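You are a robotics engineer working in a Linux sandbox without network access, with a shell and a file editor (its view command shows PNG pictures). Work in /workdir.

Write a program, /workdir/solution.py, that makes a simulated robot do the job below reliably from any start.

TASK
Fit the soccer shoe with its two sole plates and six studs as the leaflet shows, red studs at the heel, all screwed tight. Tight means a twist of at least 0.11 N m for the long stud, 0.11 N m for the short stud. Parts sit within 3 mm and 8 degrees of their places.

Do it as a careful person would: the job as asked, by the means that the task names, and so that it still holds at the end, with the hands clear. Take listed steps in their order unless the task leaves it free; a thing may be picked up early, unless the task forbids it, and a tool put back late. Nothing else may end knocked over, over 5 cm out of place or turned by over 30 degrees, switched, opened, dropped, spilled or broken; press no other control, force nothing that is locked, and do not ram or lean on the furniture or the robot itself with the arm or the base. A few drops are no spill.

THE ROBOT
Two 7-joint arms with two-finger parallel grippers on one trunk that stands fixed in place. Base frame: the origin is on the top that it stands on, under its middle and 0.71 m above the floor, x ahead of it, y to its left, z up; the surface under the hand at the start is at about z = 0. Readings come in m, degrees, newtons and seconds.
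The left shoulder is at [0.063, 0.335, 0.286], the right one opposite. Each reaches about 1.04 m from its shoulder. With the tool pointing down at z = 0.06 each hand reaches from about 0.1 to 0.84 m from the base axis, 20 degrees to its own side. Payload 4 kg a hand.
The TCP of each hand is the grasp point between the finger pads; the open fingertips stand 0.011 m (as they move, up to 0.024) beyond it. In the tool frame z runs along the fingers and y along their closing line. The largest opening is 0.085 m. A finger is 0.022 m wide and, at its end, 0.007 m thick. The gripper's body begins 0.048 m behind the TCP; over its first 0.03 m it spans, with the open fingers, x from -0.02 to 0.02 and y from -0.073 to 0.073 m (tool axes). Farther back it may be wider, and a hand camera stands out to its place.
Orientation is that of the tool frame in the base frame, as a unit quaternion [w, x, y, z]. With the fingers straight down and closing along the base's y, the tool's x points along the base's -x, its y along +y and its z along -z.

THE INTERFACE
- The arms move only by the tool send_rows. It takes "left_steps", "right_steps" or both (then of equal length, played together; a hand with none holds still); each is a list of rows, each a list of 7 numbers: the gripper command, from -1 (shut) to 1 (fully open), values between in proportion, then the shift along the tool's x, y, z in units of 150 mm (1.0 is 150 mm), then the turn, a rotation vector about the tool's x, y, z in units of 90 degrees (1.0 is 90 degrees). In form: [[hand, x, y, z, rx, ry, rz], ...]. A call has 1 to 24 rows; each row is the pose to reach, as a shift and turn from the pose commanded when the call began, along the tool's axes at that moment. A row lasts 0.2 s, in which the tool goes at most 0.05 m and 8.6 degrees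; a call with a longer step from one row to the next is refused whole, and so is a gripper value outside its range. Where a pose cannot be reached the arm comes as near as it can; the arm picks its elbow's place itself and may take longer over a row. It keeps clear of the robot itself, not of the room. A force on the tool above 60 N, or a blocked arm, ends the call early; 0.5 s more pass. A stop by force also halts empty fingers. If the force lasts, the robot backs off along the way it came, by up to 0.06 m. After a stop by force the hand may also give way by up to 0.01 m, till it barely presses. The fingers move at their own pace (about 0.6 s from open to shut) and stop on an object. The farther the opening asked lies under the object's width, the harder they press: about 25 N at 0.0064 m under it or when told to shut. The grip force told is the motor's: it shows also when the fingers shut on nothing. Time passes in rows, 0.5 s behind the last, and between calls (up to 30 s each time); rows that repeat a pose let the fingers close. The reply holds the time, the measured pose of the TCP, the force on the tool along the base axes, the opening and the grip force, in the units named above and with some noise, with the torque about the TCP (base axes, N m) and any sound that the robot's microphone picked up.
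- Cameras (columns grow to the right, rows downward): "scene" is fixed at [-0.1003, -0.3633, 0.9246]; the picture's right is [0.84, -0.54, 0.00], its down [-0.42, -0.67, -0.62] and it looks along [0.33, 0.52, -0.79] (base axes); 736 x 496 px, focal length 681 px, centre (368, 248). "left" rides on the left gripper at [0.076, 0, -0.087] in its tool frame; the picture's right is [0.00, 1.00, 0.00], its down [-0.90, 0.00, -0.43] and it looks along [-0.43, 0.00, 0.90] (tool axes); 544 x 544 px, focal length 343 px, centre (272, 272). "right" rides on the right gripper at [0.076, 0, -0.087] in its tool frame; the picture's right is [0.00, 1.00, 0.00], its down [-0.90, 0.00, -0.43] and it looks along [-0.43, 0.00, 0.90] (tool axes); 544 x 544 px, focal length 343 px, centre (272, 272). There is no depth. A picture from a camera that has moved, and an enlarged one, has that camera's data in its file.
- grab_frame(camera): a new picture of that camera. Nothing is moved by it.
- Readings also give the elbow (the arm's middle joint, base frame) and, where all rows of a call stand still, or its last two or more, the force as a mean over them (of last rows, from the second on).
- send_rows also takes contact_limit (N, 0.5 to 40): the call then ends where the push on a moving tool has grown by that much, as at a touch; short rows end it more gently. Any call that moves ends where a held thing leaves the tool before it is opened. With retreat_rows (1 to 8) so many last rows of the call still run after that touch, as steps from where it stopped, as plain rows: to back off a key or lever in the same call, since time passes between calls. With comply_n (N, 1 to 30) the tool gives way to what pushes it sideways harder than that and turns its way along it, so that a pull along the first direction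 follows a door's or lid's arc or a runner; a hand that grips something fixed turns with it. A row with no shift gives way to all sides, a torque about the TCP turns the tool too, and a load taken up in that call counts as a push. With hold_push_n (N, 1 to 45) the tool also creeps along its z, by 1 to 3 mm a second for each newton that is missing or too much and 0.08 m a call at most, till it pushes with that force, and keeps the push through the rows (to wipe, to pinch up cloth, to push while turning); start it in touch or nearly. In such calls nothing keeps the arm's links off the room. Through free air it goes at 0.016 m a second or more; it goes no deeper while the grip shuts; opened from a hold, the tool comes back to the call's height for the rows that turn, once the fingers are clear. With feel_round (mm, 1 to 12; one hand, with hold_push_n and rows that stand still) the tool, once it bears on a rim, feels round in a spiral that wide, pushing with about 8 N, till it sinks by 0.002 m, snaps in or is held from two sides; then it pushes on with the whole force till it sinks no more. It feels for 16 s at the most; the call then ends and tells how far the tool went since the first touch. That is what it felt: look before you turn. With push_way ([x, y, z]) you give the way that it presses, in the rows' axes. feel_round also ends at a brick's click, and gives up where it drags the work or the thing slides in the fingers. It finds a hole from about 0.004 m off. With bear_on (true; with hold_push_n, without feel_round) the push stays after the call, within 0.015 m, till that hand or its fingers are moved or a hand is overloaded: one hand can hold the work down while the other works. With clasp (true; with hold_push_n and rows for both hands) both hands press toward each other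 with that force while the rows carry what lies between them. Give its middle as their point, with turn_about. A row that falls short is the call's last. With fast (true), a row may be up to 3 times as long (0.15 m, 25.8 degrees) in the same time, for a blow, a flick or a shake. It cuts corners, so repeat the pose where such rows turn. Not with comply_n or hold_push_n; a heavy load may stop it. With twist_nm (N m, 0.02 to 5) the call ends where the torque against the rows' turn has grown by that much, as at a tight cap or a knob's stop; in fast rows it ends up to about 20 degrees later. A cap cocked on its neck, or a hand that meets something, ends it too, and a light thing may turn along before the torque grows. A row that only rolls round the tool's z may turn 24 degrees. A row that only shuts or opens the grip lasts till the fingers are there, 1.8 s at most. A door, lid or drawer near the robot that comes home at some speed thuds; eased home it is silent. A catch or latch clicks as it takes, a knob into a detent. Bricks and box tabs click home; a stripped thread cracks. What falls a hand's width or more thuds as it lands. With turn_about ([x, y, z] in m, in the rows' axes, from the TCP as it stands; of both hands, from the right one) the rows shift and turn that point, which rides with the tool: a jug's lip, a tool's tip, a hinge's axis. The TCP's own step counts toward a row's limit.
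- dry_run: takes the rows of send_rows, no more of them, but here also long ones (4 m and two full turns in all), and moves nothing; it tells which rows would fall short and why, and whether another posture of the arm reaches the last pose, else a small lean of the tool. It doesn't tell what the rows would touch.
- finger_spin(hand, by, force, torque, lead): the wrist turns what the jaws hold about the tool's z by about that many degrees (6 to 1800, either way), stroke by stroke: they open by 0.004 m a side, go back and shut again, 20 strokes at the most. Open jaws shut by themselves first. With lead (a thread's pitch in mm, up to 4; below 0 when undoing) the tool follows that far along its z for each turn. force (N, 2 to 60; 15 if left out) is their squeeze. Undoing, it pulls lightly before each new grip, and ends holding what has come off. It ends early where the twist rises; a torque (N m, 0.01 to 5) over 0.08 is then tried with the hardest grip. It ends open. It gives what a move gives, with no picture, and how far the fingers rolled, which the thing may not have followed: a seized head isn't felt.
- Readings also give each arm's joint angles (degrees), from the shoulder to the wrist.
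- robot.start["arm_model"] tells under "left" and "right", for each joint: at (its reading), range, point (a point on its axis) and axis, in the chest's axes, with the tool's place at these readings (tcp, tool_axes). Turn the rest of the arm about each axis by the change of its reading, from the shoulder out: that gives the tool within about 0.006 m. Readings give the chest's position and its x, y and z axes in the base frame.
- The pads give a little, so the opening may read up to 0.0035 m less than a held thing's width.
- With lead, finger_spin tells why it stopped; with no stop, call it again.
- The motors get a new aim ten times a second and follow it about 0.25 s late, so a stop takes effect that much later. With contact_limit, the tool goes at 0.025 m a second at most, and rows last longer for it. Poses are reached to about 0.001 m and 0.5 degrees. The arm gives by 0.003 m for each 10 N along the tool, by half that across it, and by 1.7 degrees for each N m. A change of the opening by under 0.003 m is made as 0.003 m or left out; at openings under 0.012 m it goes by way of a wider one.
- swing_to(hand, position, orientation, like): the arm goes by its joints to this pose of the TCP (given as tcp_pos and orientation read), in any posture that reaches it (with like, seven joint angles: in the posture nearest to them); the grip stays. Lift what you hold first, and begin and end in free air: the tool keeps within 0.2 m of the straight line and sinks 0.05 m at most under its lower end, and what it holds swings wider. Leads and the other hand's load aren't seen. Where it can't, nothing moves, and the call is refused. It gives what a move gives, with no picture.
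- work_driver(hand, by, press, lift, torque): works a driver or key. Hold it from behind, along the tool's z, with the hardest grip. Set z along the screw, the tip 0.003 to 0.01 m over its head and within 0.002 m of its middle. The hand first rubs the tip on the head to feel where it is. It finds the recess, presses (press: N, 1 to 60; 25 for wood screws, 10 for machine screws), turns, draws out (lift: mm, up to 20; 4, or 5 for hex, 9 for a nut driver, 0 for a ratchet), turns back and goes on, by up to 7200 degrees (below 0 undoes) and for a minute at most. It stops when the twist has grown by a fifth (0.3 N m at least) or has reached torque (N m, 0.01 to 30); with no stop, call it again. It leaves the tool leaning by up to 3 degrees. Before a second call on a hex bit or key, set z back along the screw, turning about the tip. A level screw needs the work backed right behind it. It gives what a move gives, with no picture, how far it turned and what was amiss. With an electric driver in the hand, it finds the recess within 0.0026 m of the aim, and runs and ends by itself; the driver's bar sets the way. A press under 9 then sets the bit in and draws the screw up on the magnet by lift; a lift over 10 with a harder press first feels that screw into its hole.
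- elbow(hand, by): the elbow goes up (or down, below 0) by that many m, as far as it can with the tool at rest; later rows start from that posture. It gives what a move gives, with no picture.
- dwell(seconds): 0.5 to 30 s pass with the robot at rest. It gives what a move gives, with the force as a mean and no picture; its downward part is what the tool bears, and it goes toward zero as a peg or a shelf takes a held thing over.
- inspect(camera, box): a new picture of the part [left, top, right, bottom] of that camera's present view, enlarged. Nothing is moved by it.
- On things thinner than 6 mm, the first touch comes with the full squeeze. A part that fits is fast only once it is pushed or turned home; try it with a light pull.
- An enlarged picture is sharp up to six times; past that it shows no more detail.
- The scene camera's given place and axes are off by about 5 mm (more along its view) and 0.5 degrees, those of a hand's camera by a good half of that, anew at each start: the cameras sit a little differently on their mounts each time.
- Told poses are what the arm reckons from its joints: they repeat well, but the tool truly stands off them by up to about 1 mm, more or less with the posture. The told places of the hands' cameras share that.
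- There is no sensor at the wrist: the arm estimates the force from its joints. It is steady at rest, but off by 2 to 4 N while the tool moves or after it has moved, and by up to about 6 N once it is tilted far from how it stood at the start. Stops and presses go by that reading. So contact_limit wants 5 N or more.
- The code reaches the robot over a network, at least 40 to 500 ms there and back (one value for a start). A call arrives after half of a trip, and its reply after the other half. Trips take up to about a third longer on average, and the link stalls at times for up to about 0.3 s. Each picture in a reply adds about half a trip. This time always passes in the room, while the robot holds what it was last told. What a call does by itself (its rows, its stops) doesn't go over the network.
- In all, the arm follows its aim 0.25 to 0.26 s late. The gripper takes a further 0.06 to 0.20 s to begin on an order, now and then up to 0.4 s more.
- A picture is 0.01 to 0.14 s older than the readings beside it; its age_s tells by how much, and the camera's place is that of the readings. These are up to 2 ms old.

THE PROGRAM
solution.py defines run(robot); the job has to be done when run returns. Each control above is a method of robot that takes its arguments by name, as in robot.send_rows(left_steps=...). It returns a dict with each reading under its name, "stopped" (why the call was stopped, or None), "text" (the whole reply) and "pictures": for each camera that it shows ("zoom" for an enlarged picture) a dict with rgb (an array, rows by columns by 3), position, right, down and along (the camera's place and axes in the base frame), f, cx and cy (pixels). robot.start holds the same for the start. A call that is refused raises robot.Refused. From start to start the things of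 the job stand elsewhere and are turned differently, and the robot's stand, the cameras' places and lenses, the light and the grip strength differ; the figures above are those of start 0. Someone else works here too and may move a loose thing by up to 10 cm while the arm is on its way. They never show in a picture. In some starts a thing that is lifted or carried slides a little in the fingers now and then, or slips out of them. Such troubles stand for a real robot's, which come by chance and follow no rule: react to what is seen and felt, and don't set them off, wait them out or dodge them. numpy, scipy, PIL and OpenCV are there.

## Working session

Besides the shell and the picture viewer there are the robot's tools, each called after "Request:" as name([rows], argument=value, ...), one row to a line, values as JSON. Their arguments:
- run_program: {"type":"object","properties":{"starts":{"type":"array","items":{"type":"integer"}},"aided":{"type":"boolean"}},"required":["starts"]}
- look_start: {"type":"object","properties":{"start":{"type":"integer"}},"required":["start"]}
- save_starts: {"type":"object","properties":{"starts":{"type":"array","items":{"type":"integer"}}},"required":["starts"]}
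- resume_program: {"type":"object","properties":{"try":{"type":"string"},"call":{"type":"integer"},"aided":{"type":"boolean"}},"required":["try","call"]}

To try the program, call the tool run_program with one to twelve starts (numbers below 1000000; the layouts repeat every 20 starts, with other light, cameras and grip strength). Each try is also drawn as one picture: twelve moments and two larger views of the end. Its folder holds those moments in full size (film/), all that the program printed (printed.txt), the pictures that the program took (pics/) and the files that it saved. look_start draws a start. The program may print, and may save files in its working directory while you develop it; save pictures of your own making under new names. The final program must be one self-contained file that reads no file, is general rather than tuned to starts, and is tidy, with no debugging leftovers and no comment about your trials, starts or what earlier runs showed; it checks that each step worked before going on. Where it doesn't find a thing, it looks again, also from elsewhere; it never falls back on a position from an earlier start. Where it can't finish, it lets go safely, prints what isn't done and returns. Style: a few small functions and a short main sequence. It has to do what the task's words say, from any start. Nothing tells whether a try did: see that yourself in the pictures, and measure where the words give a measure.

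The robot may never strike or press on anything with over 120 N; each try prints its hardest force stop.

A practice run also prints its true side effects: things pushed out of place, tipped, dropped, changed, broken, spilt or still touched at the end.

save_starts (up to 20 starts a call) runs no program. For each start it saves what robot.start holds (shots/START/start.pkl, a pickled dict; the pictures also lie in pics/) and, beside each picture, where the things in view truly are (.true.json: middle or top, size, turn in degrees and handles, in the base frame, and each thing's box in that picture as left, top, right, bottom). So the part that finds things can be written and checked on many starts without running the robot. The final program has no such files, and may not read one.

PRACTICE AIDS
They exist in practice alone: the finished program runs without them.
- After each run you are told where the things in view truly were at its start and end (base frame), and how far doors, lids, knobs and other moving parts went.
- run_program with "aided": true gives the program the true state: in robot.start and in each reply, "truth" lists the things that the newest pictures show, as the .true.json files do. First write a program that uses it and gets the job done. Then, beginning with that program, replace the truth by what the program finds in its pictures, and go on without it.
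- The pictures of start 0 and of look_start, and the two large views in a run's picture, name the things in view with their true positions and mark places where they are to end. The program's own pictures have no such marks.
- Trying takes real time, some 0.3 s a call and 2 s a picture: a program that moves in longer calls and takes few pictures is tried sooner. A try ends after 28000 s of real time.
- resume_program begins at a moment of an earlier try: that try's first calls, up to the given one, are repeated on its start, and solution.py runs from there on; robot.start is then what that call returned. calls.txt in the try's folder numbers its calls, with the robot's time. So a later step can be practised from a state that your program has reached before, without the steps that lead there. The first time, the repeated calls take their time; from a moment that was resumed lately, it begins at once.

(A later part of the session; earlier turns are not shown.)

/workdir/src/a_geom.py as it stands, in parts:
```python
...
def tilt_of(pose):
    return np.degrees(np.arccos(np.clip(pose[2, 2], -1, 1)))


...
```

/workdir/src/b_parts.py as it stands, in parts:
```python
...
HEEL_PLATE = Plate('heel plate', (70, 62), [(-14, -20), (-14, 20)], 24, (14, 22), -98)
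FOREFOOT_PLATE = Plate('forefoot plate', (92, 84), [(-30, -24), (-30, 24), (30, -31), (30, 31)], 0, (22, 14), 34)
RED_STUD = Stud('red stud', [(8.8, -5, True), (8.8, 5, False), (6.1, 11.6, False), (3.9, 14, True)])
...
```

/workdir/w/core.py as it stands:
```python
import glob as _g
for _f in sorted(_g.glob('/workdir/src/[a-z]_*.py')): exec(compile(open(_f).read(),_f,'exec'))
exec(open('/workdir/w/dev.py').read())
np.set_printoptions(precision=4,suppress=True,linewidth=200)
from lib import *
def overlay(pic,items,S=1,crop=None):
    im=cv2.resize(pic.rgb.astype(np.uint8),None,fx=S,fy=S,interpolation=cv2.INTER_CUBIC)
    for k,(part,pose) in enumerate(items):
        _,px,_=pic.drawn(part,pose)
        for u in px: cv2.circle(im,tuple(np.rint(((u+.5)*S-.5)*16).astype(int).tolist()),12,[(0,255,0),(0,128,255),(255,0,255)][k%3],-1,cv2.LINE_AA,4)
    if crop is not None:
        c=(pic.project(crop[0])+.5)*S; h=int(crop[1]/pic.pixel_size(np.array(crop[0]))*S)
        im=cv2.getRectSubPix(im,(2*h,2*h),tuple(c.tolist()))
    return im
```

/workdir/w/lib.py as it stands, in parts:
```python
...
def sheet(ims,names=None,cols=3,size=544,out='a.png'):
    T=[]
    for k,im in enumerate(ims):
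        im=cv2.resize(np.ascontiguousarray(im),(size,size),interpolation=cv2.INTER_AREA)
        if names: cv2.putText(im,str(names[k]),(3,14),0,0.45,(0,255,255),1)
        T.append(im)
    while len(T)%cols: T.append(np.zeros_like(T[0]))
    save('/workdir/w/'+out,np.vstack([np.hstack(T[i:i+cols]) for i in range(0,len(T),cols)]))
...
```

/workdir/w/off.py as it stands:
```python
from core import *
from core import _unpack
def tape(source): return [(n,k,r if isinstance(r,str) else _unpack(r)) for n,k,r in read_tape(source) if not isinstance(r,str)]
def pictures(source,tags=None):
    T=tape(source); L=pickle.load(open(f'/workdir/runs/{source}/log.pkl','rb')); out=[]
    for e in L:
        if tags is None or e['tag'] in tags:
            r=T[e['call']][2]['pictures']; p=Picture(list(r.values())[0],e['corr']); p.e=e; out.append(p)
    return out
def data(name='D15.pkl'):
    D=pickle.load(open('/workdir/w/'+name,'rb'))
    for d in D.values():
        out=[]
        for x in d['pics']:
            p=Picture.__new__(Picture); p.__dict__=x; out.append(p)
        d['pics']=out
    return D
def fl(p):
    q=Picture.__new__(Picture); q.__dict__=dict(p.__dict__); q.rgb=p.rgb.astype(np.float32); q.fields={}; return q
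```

```bash
cd /workdir/w && sed -n 28,40p ../runs/019_start15/printed.txt | cut -c1-200; cat > t19.py <<'E'
from off import *
import sys
for src in sys.argv[1:]:
    T=tape(src)
    for p in pictures(src,['check_load']):
        if 'plate' not in p.e['load'][0]: continue
        tr=[t for t in T[p.e['call']][2]['truth'] if t['name']==p.e['load'][0]]
        f=p.e['fit'][1]
        print(src,p.e['call'],(f[:3,3]*1000).round(1),round(tilt_of(f),1),{k:v for k,v in tr[0].items() if k not in('name','box','size')} if tr else None)
E
python t19.py 019_start15 019_start2
```

```text
Setback: the heel plate did not go over the posts
Setback: the heel plate was not found
Setback: the heel plate was not found
Setback: the heel plate was not found
Setback: the heel plate was not found
Setback: the heel plate was not found
#183 ==== [345.4] fit_plate ['heel plate'] False
#184 ==== [350.7] <lambda> [] True
Not done: fitting the heel plate, fitting the forefoot plate, screwing a red stud on post 1, screwing a red stud on post 2, screwing a grey stud on post 3, screwing a grey stud on post 4, screwing a g
019_start15 61 [290.4  98.5 197.9] 6.4 {'centre': [0.292, 0.097, 0.205], 'yaw': -91.0, 'tilt': 1, 'foot_top_z': [0.198, 0.213]}
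019_start15 63 [291.5  99.4 176.5] 0.0 {'centre': [0.293, 0.098, 0.184], 'yaw': -91.0, 'tilt': 6, 'foot_top_z': [0.172, 0.196]}
019_start15 65 [292.1  99.7 169.9] 0.4 {'centre': [0.294, 0.098, 0.177], 'yaw': -92.0, 'tilt': 6, 'foot_top_z': [0.165, 0.189]}
019_start15 69 [293.5  99.5 175.9] 0.0 {'centre': [0.295, 0.098, 0.184], 'yaw': -91.0, 'tilt': 6, 'foot_top_z': [0.172, 0.196]}
019_start15 71 [292.6  99.2 170.5] 0.0 {'centre': [0.294, 0.098, 0.178], 'yaw': -91.0, 'tilt': 6, 'foot_top_z': [0.166, 0.19]}
019_start15 75 [294.2 100.5 179.1] 4.9 {'centre': [0.295, 0.099, 0.186], 'yaw': -91.0, 'tilt': 10, 'foot_top_z': [0.172, 0.201]}
019_start15 77 [291.5 100.  169.8] 0.5 {'centre': [0.293, 0.098, 0.177], 'yaw': -92.0, 'tilt': 5, 'foot_top_z': [0.166, 0.188]}
019_start15 81 [290.6  99.5 178. ] 2.2 {'centre': [0.292, 0.098, 0.185], 'yaw': -91.0, 'tilt': 8, 'foot_top_z': [0.172, 0.198]}
019_start15 83 [290.6 100.1 170.7] 0.2 {'centre': [0.292, 0.098, 0.177], 'yaw': -92.0, 'tilt': 6, 'foot_top_z': [0.165, 0.189]}
019_start15 87 [292.2  97.9 176.3] 3.2 {'centre': [0.293, 0.096, 0.183], 'yaw': -92.0, 'tilt': 3, 'foot_top_z': [0.174, 0.193]}
019_start15 89 [291.6  98.2 170.6] 0.0 {'centre': [0.293, 0.097, 0.177], 'yaw': -92.0, 'tilt': 6, 'foot_top_z': [0.166, 0.189]}
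019_start2 61 [342.1  97.4 206. ] 6.4 {'centre': [0.342, 0.097, 0.21], 'yaw': -90.0, 'tilt': 0, 'foot_top_z': [0.203, 0.217]}
019_start2 63 [341.5  98.1 178.9] 0.0 {'centre': [0.341, 0.098, 0.183], 'yaw': -89.0, 'tilt': 6, 'foot_top_z': [0.171, 0.194]}
019_start2 65 [341.6  97.5 172.9] 0.0 {'centre': [0.341, 0.097, 0.176], 'yaw': -89.0, 'tilt': 6, 'foot_top_z': [0.165, 0.188]}
019_start2 69 [342.5  97.5 177.1] 3.2 {'centre': [0.342, 0.097, 0.182], 'yaw': -89.0, 'tilt': 4, 'foot_top_z': [0.172, 0.192]}
019_start2 71 [342.3  97.3 172.5] 0.6 {'centre': [0.342, 0.097, 0.178], 'yaw': -90.0, 'tilt': 1, 'foot_top_z': [0.17, 0.185]}
019_start2 101 [342.3 -33.4 201.8] 0.9 {'centre': [0.342, -0.033, 0.208], 'yaw': -90.0, 'tilt': 0, 'foot_top_z': [0.201, 0.215]}
019_start2 103 [341.6 -34.  178.3] 0.8 {'centre': [0.342, -0.034, 0.185], 'yaw': -90.0, 'tilt': 1, 'foot_top_z': [0.177, 0.192]}
019_start2 105 [342.8 -33.7 172.7] 0.1 {'centre': [0.342, -0.034, 0.179], 'yaw': -90.0, 'tilt': 1, 'foot_top_z': [0.171, 0.187]}
```

```bash
cd /workdir && cat src/c_vision.py src/a_geom.py
```

```text
# ---------------------------------------------------------------- pictures

BENCH = (0.0, 0.55, -0.5, 0.55)


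class Picture:
    """A picture with its camera; correction is the true camera in the frame of the told one."""

    def __init__(self, data, correction):
        self.rgb = np.asarray(data['rgb'], np.float32)
        self.told = np.eye(4)
        self.told[:3] = np.column_stack([data[key] for key in ('right', 'down', 'along', 'position')])
        self.focal, self.centre = float(data['f']), np.array([data['cx'], data['cy']], float) - 0.5
        self.camera = self.told @ correction
        self.fields = {}

    @property
    def eye(self):
        return self.camera[:3, 3]

    def shifted(self, by):
        """The same picture, as if its camera had stood a little to the side."""
        other = copy.copy(self)
        other.camera = frame(by) @ self.camera
        return other

    def project(self, points, camera=None):
        seen = apply(inverse(self.camera if camera is None else camera), points)
        return seen[..., :2] / np.maximum(seen[..., 2:], 1e-3) * self.focal + self.centre

    def on_level(self, pixels, height):
        """Where the rays through these pixels meet the level at this height."""
        flat = (np.asarray(pixels, float) - self.centre) / self.focal
        rays = flat @ self.camera[:3, :2].T + self.camera[:3, 2]
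        return self.eye + rays * (height - self.eye[2]) / rays[..., 2:]

    def level_map(self, image, height, step):
        """An image of this picture laid flat on the bench at this height: the map and its points."""
        grid = np.mgrid[BENCH[0]:BENCH[1]:step, BENCH[2]:BENCH[3]:step, height:height + 1]
        points = np.moveaxis(grid[..., 0], 0, -1)
        pixels = self.project(points).astype(np.float32)
        return cv2.remap(image, pixels, None, cv2.INTER_LINEAR, borderValue=0), points

    def pixel_size(self, point):
        return apply(inverse(self.camera), point)[2] / self.focal

    def orangeness(self):
        soft = cv2.GaussianBlur(self.rgb, (0, 0), 0.8) + 6
        return np.log(soft[..., 0] / soft[..., 1])

    def edges(self, orange=False):
        """Edges as complex numbers: the strength 0 to 1 whatever the light, the angle doubled."""
        if orange not in self.fields:
            layers = self.orangeness()[..., None] if orange else np.log(self.rgb + 12)
            layers = cv2.GaussianBlur(layers, (0, 0), 1.0).reshape(layers.shape)
            down, across = np.gradient(layers, axis=(0, 1))
            energy = (across ** 2 + down ** 2).sum(2)
            level = energy + cv2.GaussianBlur(energy, (0, 0), 3) + 4 * np.median(energy) + 1e-7
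            self.fields[orange] = (((across + 1j * down) ** 2).sum(2) / level).astype(np.complex64)
        return self.fields[orange]

    def drawn(self, part, pose):
        """The part's outline in this picture: its points, their pixels and their unit normals."""
        points, tangents = part.outline(apply(inverse(pose), self.eye))
        pixels = self.project(apply(pose, points))
        step = self.project(apply(pose, points + tangents * 1e-4)) - pixels
        normals = step[:, ::-1] * [-1, 1] / (norm(step)[:, None] + 1e-12)
        return points, pixels, normals

    def support(self, part, pixels, normals):
        """How well an edge with these normals runs through these pixels, from -1 to 1."""
        field = self.edges(isinstance(part, Plate))
        found = map_coordinates(field, np.moveaxis(pixels[..., ::-1], -1, 0), order=1)
        return (found * (normals[..., 0] - 1j * normals[..., 1]) ** 2).real

    def scores(self, part, pose, places, blur):
        """The outline's support summed up, for the part moved to each of these nearby places."""
        _, pixels, normals = self.drawn(part, pose)
        shifts = self.project(places) - self.project(pose[:3, 3])
        reach = int(np.abs(shifts).max()) + 2
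        field = np.pad(self.edges(isinstance(part, Plate)), reach)
        total = np.zeros((2 * reach + 1, 2 * reach + 1), np.complex64)
        weights = ((normals[:, 0] - 1j * normals[:, 1]) ** 2).astype(np.complex64)
        for (u, v), weight in zip(np.rint(pixels).astype(int), weights):
            if 0 <= u < self.rgb.shape[1] and 0 <= v < self.rgb.shape[0]:
                total += weight * field[v:v + 2 * reach + 1, u:u + 2 * reach + 1]
        total = cv2.GaussianBlur(np.ascontiguousarray(total.real), (0, 0), blur / self.pixel_size(pose[:3, 3]))
        return map_coordinates(total, np.moveaxis(shifts[..., ::-1] + reach, -1, 0), order=1)


def edge_matches(picture, part, pose, reach):
    """For each outline point the best edge within reach: point, edge pixel, normal and strength."""
    points, pixels, normals = picture.drawn(part, pose)
    span = max(reach / picture.pixel_size(apply(pose, points.mean(0))), 1.5)
    steps = np.linspace(-span, span, 2 * int(2 * span) + 1)
    line = pixels[:, None] + steps[:, None] * normals[:, None]
    support = picture.support(part, line, normals[:, None])
    best = np.clip((support * (1 - 0.4 * (steps / span) ** 2)).argmax(1), 1, len(steps) - 2)
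    before, at, after = (support[np.arange(len(best)), best + k] for k in (-1, 0, 1))
    between = np.clip((before - after) / (2 * np.minimum(before - 2 * at + after, -1e-6)), -1, 1)
    offsets = steps[best] + between * (steps[1] - steps[0])
    good = at > 0.25
    return points[good], (pixels + offsets[:, None] * normals)[good], normals[good], at[good]


def track(part, pose, pictures, slack, reach=1.5 * MM):
    """Pull a part's pose onto the edges; slack is its play along (mm) and about its own axes."""
    start, values = pose, np.zeros(6)

    def placed(values):
        return start @ frame(values[:3] * slack[:3] * MM, values[3:] * slack[3:])

    def misfit(values, matches, scale):
        now, errors = placed(values), [values]
        for picture, (points, pixels, normals, strength) in zip(pictures, matches):
            off = ((picture.project(apply(now, points)) - pixels) * normals).sum(1)
            off *= picture.pixel_size(start[:3, 3]) / scale
            errors.append(strength * np.sign(off) * np.sqrt(np.log1p(off ** 2)))
        return np.concatenate(errors)

    for share in (1, 0.7, 0.45, 0.3):
        matches = [edge_matches(picture, part, pose, reach * share) for picture in pictures]
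        values = least_squares(misfit, values, args=(matches, max(reach * share / 3, 0.15 * MM)), max_nfev=8).x
        pose = placed(values)
    return pose


def search(part, pose, pictures, radius, axes=(X, Y), step=0.4 * MM):
    """The part shifted along these axes to where its outline has most support, and that support."""
    steps = np.arange(-radius, radius + step / 2, step)
    places = pose[:3, 3] + np.array(list(itertools.product(steps, repeat=len(axes)))) @ np.array(axes)
    scores = sum(picture.scores(part, pose, places, step) for picture in pictures)
    return frame(places[scores.argmax()] - pose[:3, 3]) @ pose, scores.max()


def agreement(part, pose, pictures, reach=0.3 * MM):
    """The share of the part's outline that lies on edges in the pictures."""
    found = sum(len(edge_matches(picture, part, pose, reach)[0]) for picture in pictures)
    return found / sum(len(picture.drawn(part, pose)[0]) for picture in pictures)



def evidence(part, pose, pictures):
    """How much speaks for this pose: the edges on its outline, less the outline that has none."""
    return sum(edge_matches(picture, part, pose, 0.3 * MM)[3].sum() - 0.2 * len(picture.drawn(part, pose)[0])
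               for picture in pictures)


def reconcile(part, pose, pictures, radius, slack):
    """Fit a part to pictures from several postures; each camera is shifted until it agrees on the place."""
    views = [picture.shifted((pose - search(part, pose, [picture], radius)[0])[:3, 3]) for picture in pictures]
    for reach in (part.radius / 10, 0.8 * MM):
        pose = track(part, pose, views, slack, reach)
        views = [view.shifted((pose - track(part, pose, [view], (0.5, 0.5, 0.5, 0.01, 0.01, 0.01), reach))[:3, 3])
                 for view in views]
    return pose, views


def settle(part, pose, pictures, views, ground):
    """The reconciled pose, moved to where the lines of sight meet and set on the ground if that is near."""
    sights = [pose[:3, 3] - view.eye for view in views]
    across = [np.eye(3) - np.outer(sight, sight) / (sight @ sight) for sight in sights]
    at = np.linalg.solve(sum(across), sum(way @ picture.eye for way, picture in zip(across, pictures)))
    gap = part.lowest(pose) + at[2] - pose[2, 3] - ground(at)
    if abs(gap) < 4.5 * MM:
        at -= sum(sights) * gap / sum(sights)[2]
    return frame(at - pose[:3, 3]) @ pose
"""Fit the soccer shoe with its two sole plates and six studs, in the leaflet's order.

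Everything is found with the hand cameras, by laying outlines of the known parts over the edges
in the pictures. Poses are 4 x 4 matrices in the base frame; lengths are in m, angles in degrees.
"""
import contextlib
import copy
import functools
import itertools
from dataclasses import dataclass

import cv2
import numpy as np
from scipy.ndimage import map_coordinates, maximum_filter
from scipy.optimize import least_squares
from scipy.signal import fftconvolve
from scipy.spatial.transform import Rotation

MM = 0.001
X, Y, Z = np.eye(3)


# ---------------------------------------------------------------- poses

def frame(at=(0, 0, 0), turn=(0, 0, 0)):
    """The pose at a point, turned by a rotation vector in degrees."""
    pose = np.eye(4)
    pose[:3, :3] = Rotation.from_rotvec(np.asarray(turn, float), degrees=True).as_matrix()
    pose[:3, 3] = at
    return pose


def inverse(pose):
    return np.linalg.inv(pose)


def apply(pose, points):
    return np.asarray(points) @ pose[:3, :3].T + pose[:3, 3]


def turn_of(pose):
    return Rotation.from_matrix(pose[:3, :3]).as_rotvec(degrees=True)


def raised(pose, by):
    return frame(Z * by) @ pose


def turned(pose, point, turn):
    """The pose turned about a point, by a rotation vector along the base's axes."""
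    return frame(point, turn) @ frame(-np.asarray(point)) @ pose


def heading(vector):
    return np.degrees(np.arctan2(vector[1], vector[0]))


def tilt_of(pose):
    return np.degrees(np.arccos(np.clip(pose[2, 2], -1, 1)))


def wrap(angle):
    return (angle + 180) % 360 - 180


def norm(vector):
    return np.linalg.norm(vector, axis=-1)


def tool_pose(at, yaw, lean=0.0):
    """Fingers down with the camera looking toward yaw; lean swings the fingers that way too."""
    return frame(at, Z * yaw) @ frame(turn=Y * (180 - lean))
```

```bash
cd /workdir/w && cat > t20.py <<'E'
from off import *
ims=[]
for src,calls in (('019_start15',(61,63)),('019_start2',(61,101))):
    for p in pictures(src,['check_load']):
        if p.e['call'] in calls:
            part=HEEL_PLATE if 'heel' in p.e['load'][0] else FOREFOOT_PLATE
            exp=p.e['pose']@p.e['load'][1]
            ims.append(overlay(p,[(part,exp),(part,p.e['fit'][1])],2))
sheet(ims,cols=2,size=700)
E
python t20.py
```

```text
(no output)
```

View /workdir/w/a.png

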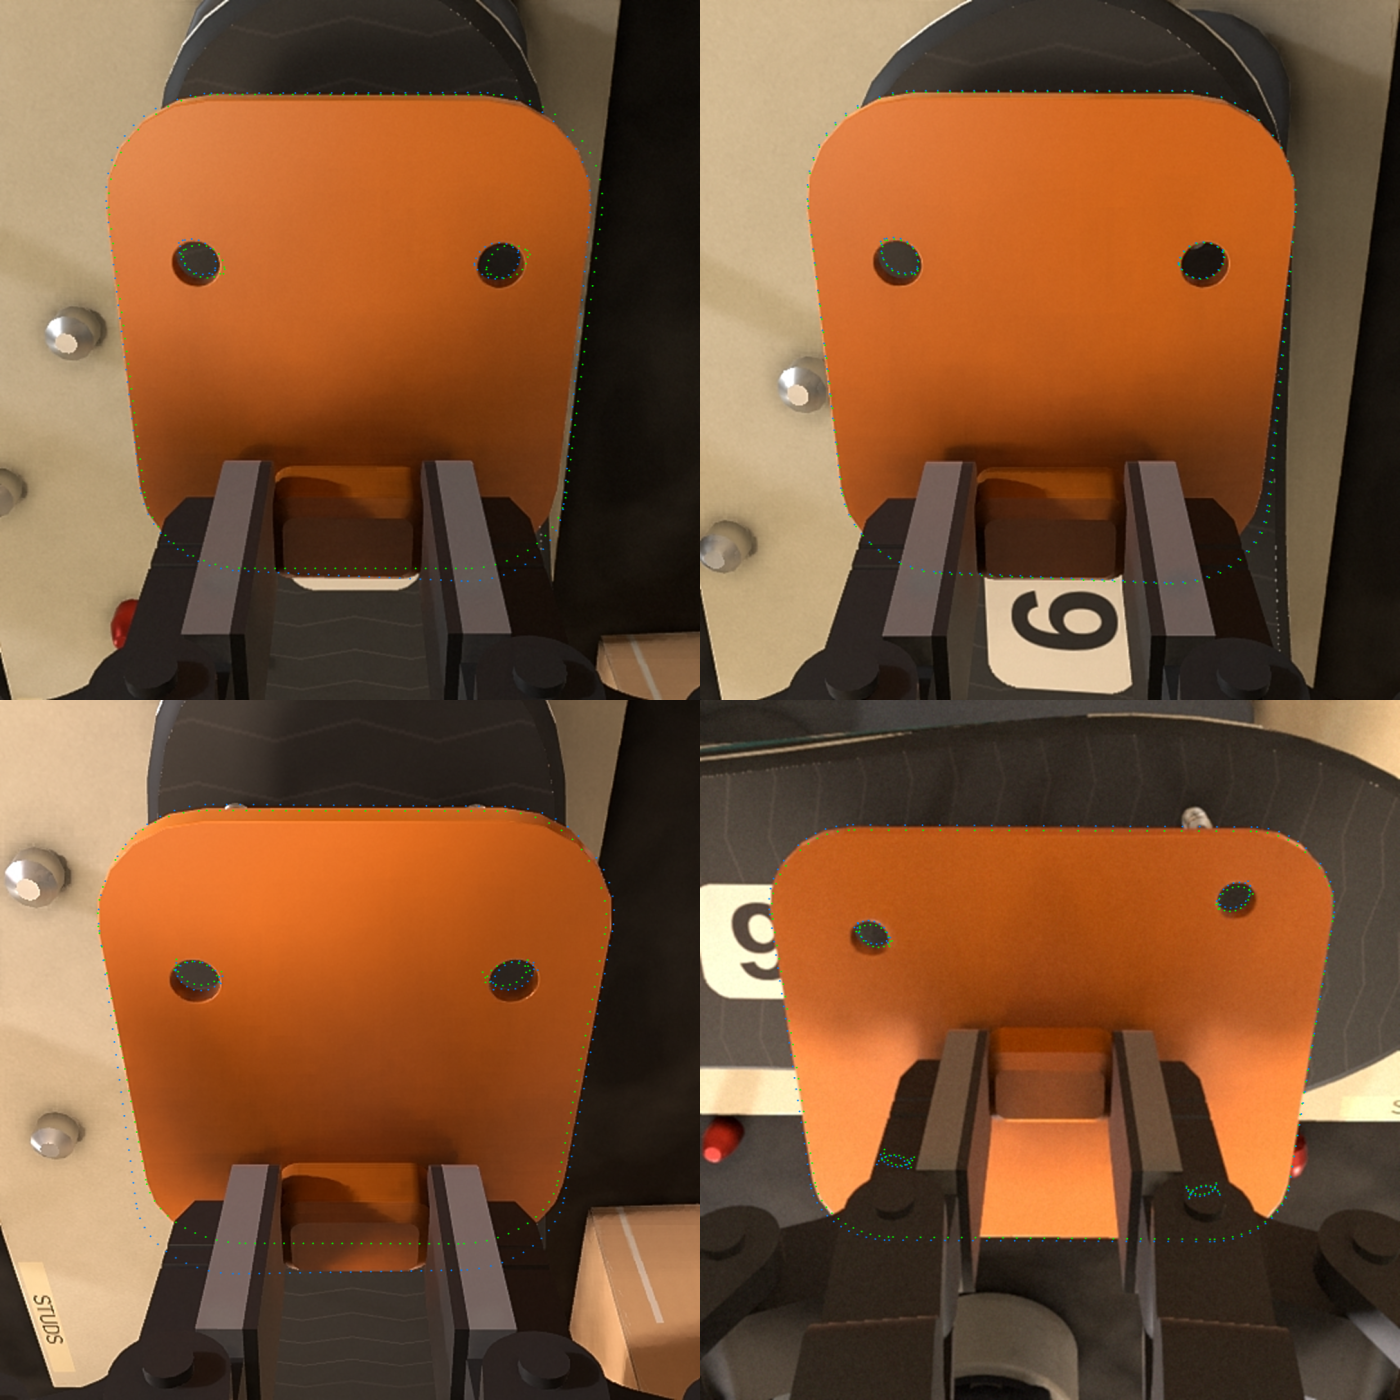

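```bash
cd /workdir && for s in 1 12; do echo "== $s"; grep -vE "catch_thread|tighten|spin|stud_gap|find_stud|survey| pick " runs/019_start$s/printed.txt | cut -c1-150 | sed -n '/forefoot plate.. True/,$p' | head -44; done
```

```text
== 1
#121 ==== [222.5] fit_plate ['forefoot plate'] True
#129 LOCATED red stud [141.3  38.    5.1] tilt 0 ('long stud', [0.141, 0.038, 0.01], 0)
#129 plan grip on the red stud 94.6 ['left', True] [141.3  38.   26.1] yaw 60 lean 0
#144 check_load red stud ag=0.89 [323.5 212.6 197. ] tilt 0 d=[ 0.9  0.2 -0. ] turn=[ 0. -0. -0.]  ev 28/31 held [ 0.1  0.9 21.2]
#144 aim_at_post post ag=0.90 [322.8 212.6 156. ] tilt 0 d=[0.9 0.7 0. ]
#165 ==== [463.1] fit_stud ['red stud', 0] True
#174 LOCATED red stud [165.  215.5   8.8] tilt 90 ('long stud', [0.16, 0.215, 0.008], 90)
#174 plan grip on the red stud -14.3 ['right', False] [157.7 214.7  29.9] yaw 6 lean 10
#184 plan free spot for the red stud -3.9 [] [263.1 324.8  27. ] yaw -120 lean -62
#189 [517.9] put_down r p=[263.6 324.7  27.6] F=[2.2, -2.1, 0.5] w=16.4 q7=9.9  
#201 LOCATED red stud [271.7 338.2  11.1] tilt 0 ('long stud', [0.272, 0.338, 0.016], 0)
#201 plan grip on the red stud -7.9 ['right', False] [271.6 338.6  33.4] yaw -75 lean -8
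#210 plan free spot for the red stud 4.7 [] [241.9 340.4  33.1] yaw -90 lean -10
#215 [573.7] put_down r p=[242.3 339.7  33.2] F=[0.0, -1.6, 1.1] w=16.4 q7=17.6  
#227 LOCATED red stud [242.5 339.   11. ] tilt 0 ('long stud', [0.242, 0.339, 0.016], 0)
#227 plan grip on the red stud -7.9 ['right', False] [242.4 339.4  33.4] yaw -75 lean -8
#236 plan free spot for the red stud 4.7 [] [241.9 340.1  33.3] yaw -90 lean -10
#241 [627.9] put_down r p=[242.3 339.8  33.4] F=[0.7, -0.7, 1.1] w=17.6 q7=17.5  
#253 LOCATED red stud [242.5 339.7  11. ] tilt 0 ('long stud', [0.242, 0.34, 0.016], 0)
#253 plan grip on the red stud -7.9 ['right', False] [242.4 340.1  33.4] yaw -75 lean -8
#262 plan free spot for the red stud 4.7 [] [241.9 339.6  33.9] yaw -90 lean -10
#267 [681.6] put_down r p=[242.5 339.   33.6] F=[0.7, -0.9, 2.5] w=17.6 q7=18.5  
#279 LOCATED red stud [243.2 339.2  11. ] tilt 0 ('long stud', [0.243, 0.339, 0.016], 0)
#279 plan grip on the red stud -7.9 ['right', False] [243.1 339.6  33.4] yaw -75 lean -8
#288 plan free spot for the red stud 4.6 [] [241.9 339.4  33.2] yaw -90 lean -10
#293 [735.6] put_down r p=[241.3 338.8  32.9] F=[0.6, -0.1, 0.8] w=16.4 q7=17.7 stopped in row 6 (right hand): the force on the tool changed by as muc
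#305 LOCATED red stud [241.6 339.1  11. ] tilt 0 ('long stud', [0.241, 0.339, 0.016], 0)
#305 plan grip on the red stud -7.9 ['right', False] [241.5 339.5  33.4] yaw -75 lean -8
#314 plan free spot for the red stud 4.7 [] [241.9 340.6  33.9] yaw -90 lean -10
#319 [785.8] put_down r p=[241.5 339.8  33.9] F=[0.7, -1.4, 3.0] w=17.6 q7=17.6  
Setback: the red stud did not come to stand
#332 LOCATED red stud [241.9 339.1  11.1] tilt 0 ('long stud', [0.242, 0.339, 0.016], 0)
#332 plan grip on the red stud -7.8 ['right', False] [241.8 339.5  33.4] yaw -75 lean -8
#342 plan free spot for the red stud 4.7 [] [241.9 339.1  32.9] yaw -90 lean -10
#347 [839.2] put_down r p=[242.1 339.7  32.9] F=[1.3, -1.1, 1.9] w=17.6 q7=18.0  
#359 LOCATED red stud [242.5 340.8  11.1] tilt 0 ('long stud', [0.242, 0.341, 0.016], 0)
#359 plan grip on the red stud -7.9 ['right', False] [242.4 341.1  33.4] yaw -75 lean -8
#368 plan free spot for the red stud 4.6 [] [241.9 339.2  34.4] yaw -90 lean -10
#373 [890.1] put_down r p=[242.1 339.1  34.1] F=[1.3, 0.1, 2.9] w=16.4 q7=17.5  
#385 LOCATED red stud [242.3 339.7  11. ] tilt 0 ('long stud', [0.242, 0.34, 0.016], 0)
#385 plan grip on the red stud -7.9 ['right', False] [242.2 340.   33.4] yaw -75 lean -8
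#394 plan free spot for the red stud 4.6 [] [241.9 339.6  34.5] yaw -90 lean -10
#399 [942.3] put_down r p=[242.  339.7  34.4] F=[1.3, -0.3, 2.3] w=17.6 q7=17.6  
#411 LOCATED red stud [242.1 339.8  11.1] tilt 0 ('long stud', [0.242, 0.34, 0.016], 0)
== 12
#106 ==== [206.2] fit_plate ['forefoot plate'] True
#114 LOCATED red stud [165.8 204.2  11.1] tilt 0 ('long stud', [0.165, 0.205, 0.016], 0)
#114 plan grip on the red stud 93.5 ['right', True] [165.8 204.2  32.1] yaw -120 lean 0
#130 check_load red stud ag=0.96 [271.5 211.9 197. ] tilt 1 d=[-0.   0.3 -0. ] turn=[ 0.  0. -0.]  ev 35/33 held [-0.1  0.3 21.4]
#130 aim_at_post post ag=0.91 [272.2 212.3 157.1] tilt 0 d=[ 0.3  0.3 -0. ]
#151 ==== [466.1] fit_stud ['red stud', 0] True
#160 LOCATED red stud [111.6  18.2   8.8] tilt 90 ('long stud', [0.106, 0.018, 0.008], 90)
#160 plan grip on the red stud -16.2 ['right', False] [114.9  18.   27.7] yaw -4 lean -10
#169 plan free spot for the red stud -10.8 [] [223.9 338.3  33.4] yaw -60 lean -10
#174 [513.7] put_down r p=[224.2 337.8  33.8] F=[0.6, 0.1, 3.1] w=16.4 q7=50.6  
#186 LOCATED red stud [223.2 340.2  14.8] tilt 90 ('long stud', [0.22, 0.344, 0.014], 90)
#186 plan grip on the red stud -17.9 ['right', False] [224.9 337.4  33.7] yaw -60 lean -10
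#195 plan free spot for the red stud -10.0 [] [224.3 337.6  34. ] yaw -60 lean -10
#200 [566.8] put_down r p=[224.8 337.8  33.8] F=[1.4, 0.6, 0.0] w=16.8 q7=50.0  
#212 LOCATED red stud [223.3 341.2  14.8] tilt 90 ('long stud', [0.22, 0.345, 0.014], 90)
#212 plan grip on the red stud -18.0 ['right', False] [225.  338.3  33.7] yaw -60 lean -10
#221 plan free spot for the red stud -10.0 [] [224.1 338.   33.1] yaw -60 lean -10
#226 [620.3] put_down r p=[223.9 338.2  33.2] F=[0.5, 1.2, 0.0] w=16.4 q7=50.2  
#238 LOCATED red stud [222.7 340.6  14.9] tilt 91 ('long stud', [0.22, 0.345, 0.014], 90)
#238 plan grip on the red stud -18.2 ['right', False] [224.3 337.8  33.7] yaw -60 lean -10
#247 plan free spot for the red stud -10.3 [] [224.  338.2  34.5] yaw -60 lean -10
#252 [674.1] put_down r p=[223.4 337.8  34.7] F=[0.9, -0.9, 1.6] w=16.4 q7=50.1  
#264 LOCATED red stud [222.4 339.9  14.8] tilt 90 ('long stud', [0.219, 0.344, 0.014], 90)
#264 plan grip on the red stud -18.0 ['right', False] [224.1 337.1  33.7] yaw -60 lean -10
#273 plan free spot for the red stud -10.0 [] [224.1 338.   34.5] yaw -60 lean -10
#278 [727.5] put_down r p=[224.4 337.6  34.6] F=[1.9, 0.3, 1.5] w=16.8 q7=50.0  
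#290 LOCATED red stud [223.2 340.   14.8] tilt 90 ('long stud', [0.22, 0.344, 0.014], 90)
#290 plan grip on the red stud -18.0 ['right', False] [224.8 337.1  33.7] yaw -60 lean -10
#299 plan free spot for the red stud -10.0 [] [223.9 338.4  34. ] yaw -60 lean -10
#304 [781.0] put_down r p=[223.7 338.3  34. ] F=[1.1, 1.1, 0.8] w=16.4 q7=50.1  
Setback: the red stud did not come to stand
#317 LOCATED red stud [222.7 340.1  14.9] tilt 91 ('long stud', [0.219, 0.344, 0.014], 90)
#317 plan grip on the red stud -18.3 ['right', False] [224.4 337.2  33.7] yaw -60 lean -10
#327 plan free spot for the red stud -10.4 [] [223.7 338.5  33.8] yaw -60 lean -10
#332 [836.7] put_down r p=[224.2 338.6  34. ] F=[2.2, -0.5, 0.9] w=16.8 q7=50.1  
#344 LOCATED red stud [223.3 340.7  14.8] tilt 90 ('long stud', [0.22, 0.345, 0.014], 90)
#344 plan grip on the red stud -18.0 ['right', False] [224.9 337.8  33.7] yaw -60 lean -10
#353 plan free spot for the red stud -10.0 [] [223.9 338.3  33.6] yaw -60 lean -10
#358 [889.8] put_down r p=[224.  338.   33.4] F=[2.2, 0.8, 2.2] w=16.4 q7=50.0  
#370 LOCATED red stud [223.  340.5  14.8] tilt 90 ('long stud', [0.22, 0.345, 0.014], 90)
#370 plan grip on the red stud -18.0 ['right', False] [224.7 337.7  33.7] yaw -60 lean -10
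#379 plan free spot for the red stud -10.0 [] [223.7 338.6  34.3] yaw -60 lean -10
#384 [945.0] put_down r p=[223.7 338.5  34.5] F=[2.0, 1.0, 1.0] w=16.8 q7=50.2  
#396 LOCATED red stud [222.5 340.7  14.8] tilt 90 ('long stud', [0.219, 0.345, 0.014], 90)
```

```bash
cd /workdir/w && cat > t20.py <<'E'
from off import *
ims=[]
P=pictures('019_start7',['pick','two_views'])
for p in P:
    if p.e['call'] in (120,135): ims.append(overlay(p,[(RED_STUD,p.e['fit'][1])],1))
    if 110<p.e['call']<116: ims.append(overlay(p,[],1))
print(len(ims))
sheet(ims,cols=4,size=380)
E
python t20.py
```

```text
4
```

View /workdir/w/a.png

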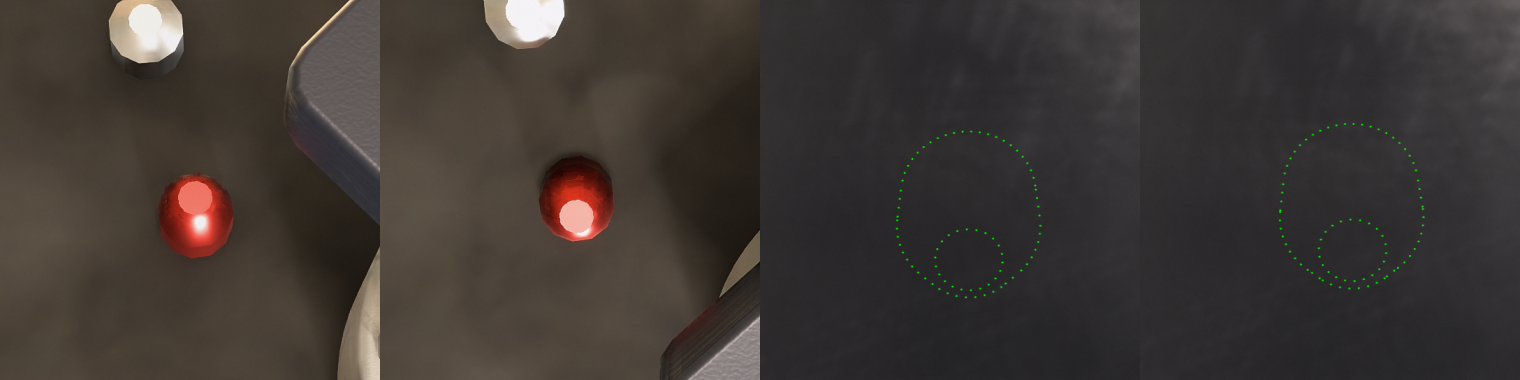

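```bash
cd /workdir && for s in 10 2; do echo "== $s"; grep -vE "catch_thread|tighten|spin|stud_gap|find_stud| pick " runs/019_start$s/printed.txt | cut -c1-170 | sed -n '/forefoot plate.. True/,$p' | sed -n 2,27p | grep -vE "check_load|aim_at"; done; cat src/c_wfind.py src/c_xstud.py
```

```text
== 10
#112 LOCATED red stud [160.2  86.    5.1] tilt 1 ('long stud', [0.161, 0.085, 0.01], 0)
#112 plan grip on the red stud 93.3 ['right', True] [160.2  86.   26.1] yaw -180 lean 0
#149 ==== [414.9] fit_stud ['red stud', 0] True
#151 REFUSED swing_to it found no way there; nothing moved
#152 REFUSED swing_to it found no way there; nothing moved
Setback: the right hand found no way to [0.05 0.13 0.23]
#160 LOCATED red stud [166.1 160.6   8.8] tilt 90 ('long stud', [0.162, 0.16, 0.008], 90)
#160 plan grip on the red stud -9.3 ['right', False] [157.6 163.2  28.5] yaw -17 lean 15
#169 plan free spot for the red stud -3.0 [] [215.9 326.4  28.9] yaw -90 lean -55
#170 REFUSED swing_to it found no way there; nothing moved
#171 REFUSED swing_to it found no way there; nothing moved
Setback: the right hand found no way to [0.22 0.33 0.04]
#171 plan free spot for the red stud -3.3 [] [267.9 328.2  28.9] yaw -120 lean -55
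#171 REFUSED swing_to it found no way there; nothing moved
#172 REFUSED swing_to it found no way there; nothing moved
#178 survey [0.2  0.28 0.01] [('g', 2.0, 160, 236), ('g', 1.3, 235, 133), ('g', 1.7, 199, 102), ('g', 0.6, 186, -121), ('g', 2.2, 137, -39), ('r', 2.0, 231, 200)]
#185 LOCATED red stud [226.7 201.3  16. ] tilt 112 ('long stud', [0.231, 0.2, 0.014], 112)
#185 plan grip on the red stud -14.9 ['right', False] [226.7 201.3  35.2] yaw -4 lean 0
#194 plan free spot for the red stud -11.4 [] [239.3 258.6  32.9] yaw 30 lean 20
#199 [495.3] put_down r p=[239.3 259.   33. ] F=[-0.2, -0.7, 0.5] w=16.8 q7=112.7  
#211 LOCATED red stud [245.2 263.3  14.9] tilt 91 ('long stud', [0.249, 0.265, 0.014], 90)
#211 plan grip on the red stud -12.5 ['right', False] [245.2 263.3  34. ] yaw -149 lean 0
#220 plan free spot for the red stud -8.6 [] [237.1 287.5  27. ] yaw -120 lean -62
#221 REFUSED swing_to it found no way there; nothing moved
== 2
#111 REFUSED swing_to it found no way there; nothing moved
#112 REFUSED swing_to it found no way there; nothing moved
Setback: the left hand found no way to [ 0.03 -0.16  0.23]
#120 LOCATED red stud [ 160.5 -152.4    8.9] tilt 89 ('long stud', [0.156, -0.153, 0.008], 90)
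#120 plan grip on the red stud -8.1 ['left', False] [ 155.5 -153.5   27.6] yaw 12 lean 5
#129 plan free spot for the red stud -5.1 [] [ 233.9 -228.5   28.9] yaw -240 lean -55
#130 REFUSED swing_to it found no way there; nothing moved
#134 [249.5] travel l p=[ 232.8 -229.    54.4] F=[0.7, 0.1, 0.7] w=0.0 q7=9.8 stopped in row 5 (left hand): the held thing left the tool; the commanded pose is now the me
Setback: the red stud slipped out of the fingers
#144 LOCATED red stud [163.1 132.2   5. ] tilt 0 ('long stud', [0.163, 0.132, 0.01], 0)
#144 plan grip on the red stud 91.9 ['right', True] [159.6 132.2  26.1] yaw 0 lean 0
#181 ==== [502.4] fit_stud ['red stud', 0] True
#188 survey [0.2  0.18 0.01] [('g', 0.7, 184, -224), ('g', 1.2, 182, -33), ('g', 1.9, 214, -90), ('g', 1.2, 187, 190), ('g', 1.1, 231, 30)]
#193 survey [ 0.2  -0.18  0.01] [('g', 0.7, 184, -224), ('g', 1.9, 214, -90), ('g', 1.2, 187, 190), ('g', 1.1, 231, 30), ('g', 1.2, 182, -32), ('r', 2.0, 253, -261)]
#200 LOCATED red stud [ 253.3 -262.5   14.8] tilt 90 ('long stud', [0.251, -0.259, 0.014], 90)
#200 plan grip on the red stud -13.8 ['left', False] [ 249.7 -256.3   34.4] yaw -239 lean -20
#210 plan free spot for the red stud -10.5 [] [ 207.5 -194.7   34.7] yaw -240 lean -20
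#215 [564.2] put_down l p=[ 207.5 -194.7   34.6] F=[0.3, 1.3, 4.1] w=16.5 q7=-29.7  
#227 LOCATED red stud [ 211.1 -200.1   14.8] tilt 90 ('long stud', [0.209, -0.196, 0.014], 90)
#227 plan grip on the red stud -10.4 ['left', False] [ 206.5 -192.1   34.5] yaw -240 lean -25
#236 plan free spot for the red stud -3.3 [] [ 196.9 -160.4   31.6] yaw 0 lean 40
#241 [613.5] put_down l p=[ 196.8 -160.8   31.9] F=[1.2, -0.9, 2.3] w=16.8 q7=40.6  
#253 LOCATED red stud [ 207.4 -160.9   11. ] tilt 0 ('long stud', [0.207, -0.161, 0.016], 0)
#253 plan grip on the red stud 98.2 ['left', True] [ 207.4 -160.9   32.1] yaw 60 lean 0

# ---------------------------------------------------------------- finding the parts

def bright_spots(picture):
    """Places at the posts' height where the picture shows something small and bright on dark."""
    grey = np.log(picture.rgb.mean(2) + 12)
    flat, points = picture.level_map(grey, SOLE_TOP + 5 * MM, MM)
    around = cv2.medianBlur(np.uint8(flat * 40), 21) / 40
    excess = cv2.GaussianBlur(flat - around, (0, 0), 2)
    rough = cv2.filter2D(np.abs(flat - around), -1, ring_kernel(8, 11))
    strength = excess - 2 * rough
    peaks = np.argwhere((strength == maximum_filter(strength, 11)) & (strength > 0.08))
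    peaks = peaks[np.argsort(-strength[tuple(peaks.T)])[:40]]
    return points[tuple(peaks.T)]


def ring_kernel(inner, outer):
    distance = np.hypot(*np.mgrid[-int(outer):int(outer) + 1, -int(outer):int(outer) + 1])
    kernel = (distance >= inner) & (distance <= outer)
    return kernel / kernel.sum()


def find_shoe(picture):
    """The shoe's pose from the pattern of its six posts, or None."""
    spots = bright_spots(picture) @ [1, 1j, 0]
    pattern = POST_PLACES @ [1, 1j, 0]
    best, pose = 2.5 * MM, None
    for (i, j), (a, b) in itertools.product(((0, 5), (1, 4)), itertools.permutations(spots, 2)):
        turn = (b - a) / (pattern[j] - pattern[i])
        if abs(abs(turn) - 1) < 0.07:
            origin = a - turn * pattern[i]
            misses = np.sort(np.abs((origin + turn * pattern)[:, None] - spots).min(1))
            miss = np.minimum(misses, 5 * MM)[2:].mean()
            if miss < best:
                best, pose = miss, frame([origin.real, origin.imag, SOLE_TOP], Z * np.angle(turn, deg=True))
    if pose is None:
        return None
    pose = track(ALL_POSTS, pose, [picture], (3, 3, 6, 0.5, 0.5, 2), 4 * MM)
    pose = track(ALL_POSTS, pose, [picture], (3, 3, 6, 0.5, 0.5, 2), 1.5 * MM)
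    return pose if agreement(ALL_POSTS, pose, [picture]) > 0.45 else None


def solve_camera(pictures, poses):
    """The camera's correction and the one shoe pose that explain the posts in all these views."""
    marks = POST_PLACES + Z * 5 * MM
    seen = [picture.project(apply(pose, marks)) for picture, pose in zip(pictures, poses)]

    def placed(values):
        return (frame(values[:3] * 4 * MM, values[3:6] * 0.3),
                frame([*(poses[0][:2, 3] + values[6:8] * 20 * MM), SOLE_TOP + values[8] * MM],
                      Z * (heading(poses[0][:3, 0]) + values[9] * 5)))

    def misfit(values):
        correction, shoe = placed(values)
        return np.concatenate([values] + [
            (picture.project(apply(shoe, marks), picture.told @ correction) - pixels).ravel()
            * picture.pixel_size(shoe[:3, 3]) / (0.3 * MM) for picture, pixels in zip(pictures, seen)])

    return placed(least_squares(misfit, np.zeros(10), loss='soft_l1').x)


def find_plate(plate, picture, wanted):
    """The pose of a plate that lies on the bench at a wanted place, or None."""
    flat, points = picture.level_map(picture.orangeness(), BOARD_TOP + PLATE_THICKNESS, MM)
    guesses = []
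    for level in np.arange(0.25, 1.5, 0.08):
        contours, _ = cv2.findContours(np.uint8(flat > level), cv2.RETR_LIST, cv2.CHAIN_APPROX_SIMPLE)
        for contour in contours:
            (column, row), sides, angle = cv2.minAreaRect(contour)
            at = points[int(row), int(column)] - Z * PLATE_THICKNESS if min(sides) > 40 else None
            if (at is not None and np.abs(np.sort(sides)[::-1] * MM - plate.size).max() < 6 * MM and wanted(at)
                    and all(norm(at - known) > 3 * MM for known, _ in guesses)):
                guesses.append((at, -angle))
    best, found = 0.75, None
    for (at, angle), quarter in itertools.product(guesses, range(4)):
        pose = search(plate, frame(at, Z * (angle + 90 * quarter)), [picture], 4 * MM, step=0.8 * MM)[0]
        pose = track(plate, pose, [picture], (2, 2, 2, 0.1, 0.1, 3), 3 * MM)
        share = agreement(plate, pose, [picture])
        if share > best:
            best, found = share, pose
    return found


def find_board(pictures, shoe):
    """The pose of the work board, which lies under the shoe and along it."""
    guesses = [search(BOARD, frame(shoe[:3, 3] * [1, 1, 0] - X * 0.04, Z * (heading(shoe[:3, 0]) + turn)),
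                      pictures, 0.06, step=2 * MM) for turn in np.arange(-12, 12.1, 1.5)]
    pose = max(guesses, key=lambda guess: guess[1])[0]
    for reach in (8 * MM, 3 * MM):
        pose = track(BOARD, pose, pictures, (8, 8, 0.01, 0.001, 0.001, 1), reach)
    return pose


def roundness(picture, radius):
    """For each pixel, how well edges run all round it at this radius, as they do round a stud."""
    down, across = np.mgrid[-int(1.3 * radius):int(1.3 * radius) + 1, -int(1.3 * radius):int(1.3 * radius) + 1]
    out = (across + 1j * down + 1e-6) / radius
    band = np.exp(-((np.abs(out) - 0.95) / 0.3) ** 4) / radius / 2 / np.pi

    def gather(kernel):
        return fftconvolve(picture.edges(), kernel[::-1, ::-1], 'same')

    facing = np.abs(out) ** 2 / out ** 2
    halves = [gather(band * facing * (1 + np.cos(np.angle(out) - angle))).real for angle in np.arange(8) * np.pi / 4]
    return cv2.GaussianBlur(np.min(halves, 0) - 0.5 * np.abs(gather(band)), (0, 0), 1.5)


@dataclass(eq=False)
class Sign:
    """How strongly a loose part seems to be at a place."""
    strength: float
    part: object
    at: np.ndarray


def stud_signs(picture, point):
    """Signs of studs on the level of this point: a red spot, or a round one that shines."""
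    radius = STUD_WIDTH / 2 / picture.pixel_size(point)
    colour, grey = picture.orangeness(), np.log(picture.rgb.mean(2) + 12)
    disc, ring = ring_kernel(0, 0.7 * radius), ring_kernel(1.5 * radius, 2 * radius)
    red = cv2.filter2D(colour, -1, disc) - cv2.filter2D(colour, -1, ring)
    shine = np.sqrt(np.abs(cv2.filter2D(grey ** 2, -1, disc) - cv2.filter2D(grey, -1, disc) ** 2))
    metal = roundness(picture, radius) * np.minimum(shine / 0.12, 1) * (red < 0.3)
    for stud, strength in ((RED_STUD, 2 * red - 0.4), (GREY_STUD, metal)):
        for row, column in np.argwhere((strength == maximum_filter(strength, int(3 * radius))) & (strength > 0.25)):
            yield Sign(strength[row, column], stud, picture.on_level((column, row), point[2]))


def stud_guesses(stud, foot, pictures):
    """For each way to lie: its support, and its best pose near this foot point."""
    steps = np.arange(-16, 16.1, 0.5) * MM
    shifts = np.stack(np.meshgrid(steps, steps, [0], indexing='ij'), -1)[:, :, 0]
    for tilt in (0, 24, 48, 70, 90, 112, 140, 160, 180):
        for way in circle(max(1, round(18 * np.sin(np.radians(tilt))))):
            pose = frame(foot - Z * stud.lowest(frame(turn=way * tilt)), way * tilt)
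            scores = [picture.scores(stud, pose, pose[:3, 3] + shifts, 0.6 * MM) for picture in pictures]
            joint = sum(maximum_filter(score, 9) + 0.3 * score for score in scores)
            yield joint.max(), frame(shifts.reshape(-1, 3)[joint.argmax()]) @ pose


def find_stud(stud, foot, pictures, ground):
    """The pose of a stud that rests near this foot point, however it lies, or None."""
    guesses = sorted(stud_guesses(stud, foot, pictures), key=lambda guess: -guess[0])[:10]
    fits = [reconcile(stud, pose, pictures, 3 * MM, (1, 1, 1, 12, 12, 0.01)) for _, pose in guesses]
    pose, views = max(fits, key=lambda fit: evidence(stud, *fit))
    pixels = views[0].project(pose[:3, 3] + circle(24) * 4 * MM)
    red = np.median(map_coordinates(views[0].orangeness(), pixels.T[::-1], order=1)) > 0.5
    if agreement(stud, pose, views) > 0.72 and red == (stud is RED_STUD):
        return settle(stud, pose, pictures, views, ground)
    return None
```

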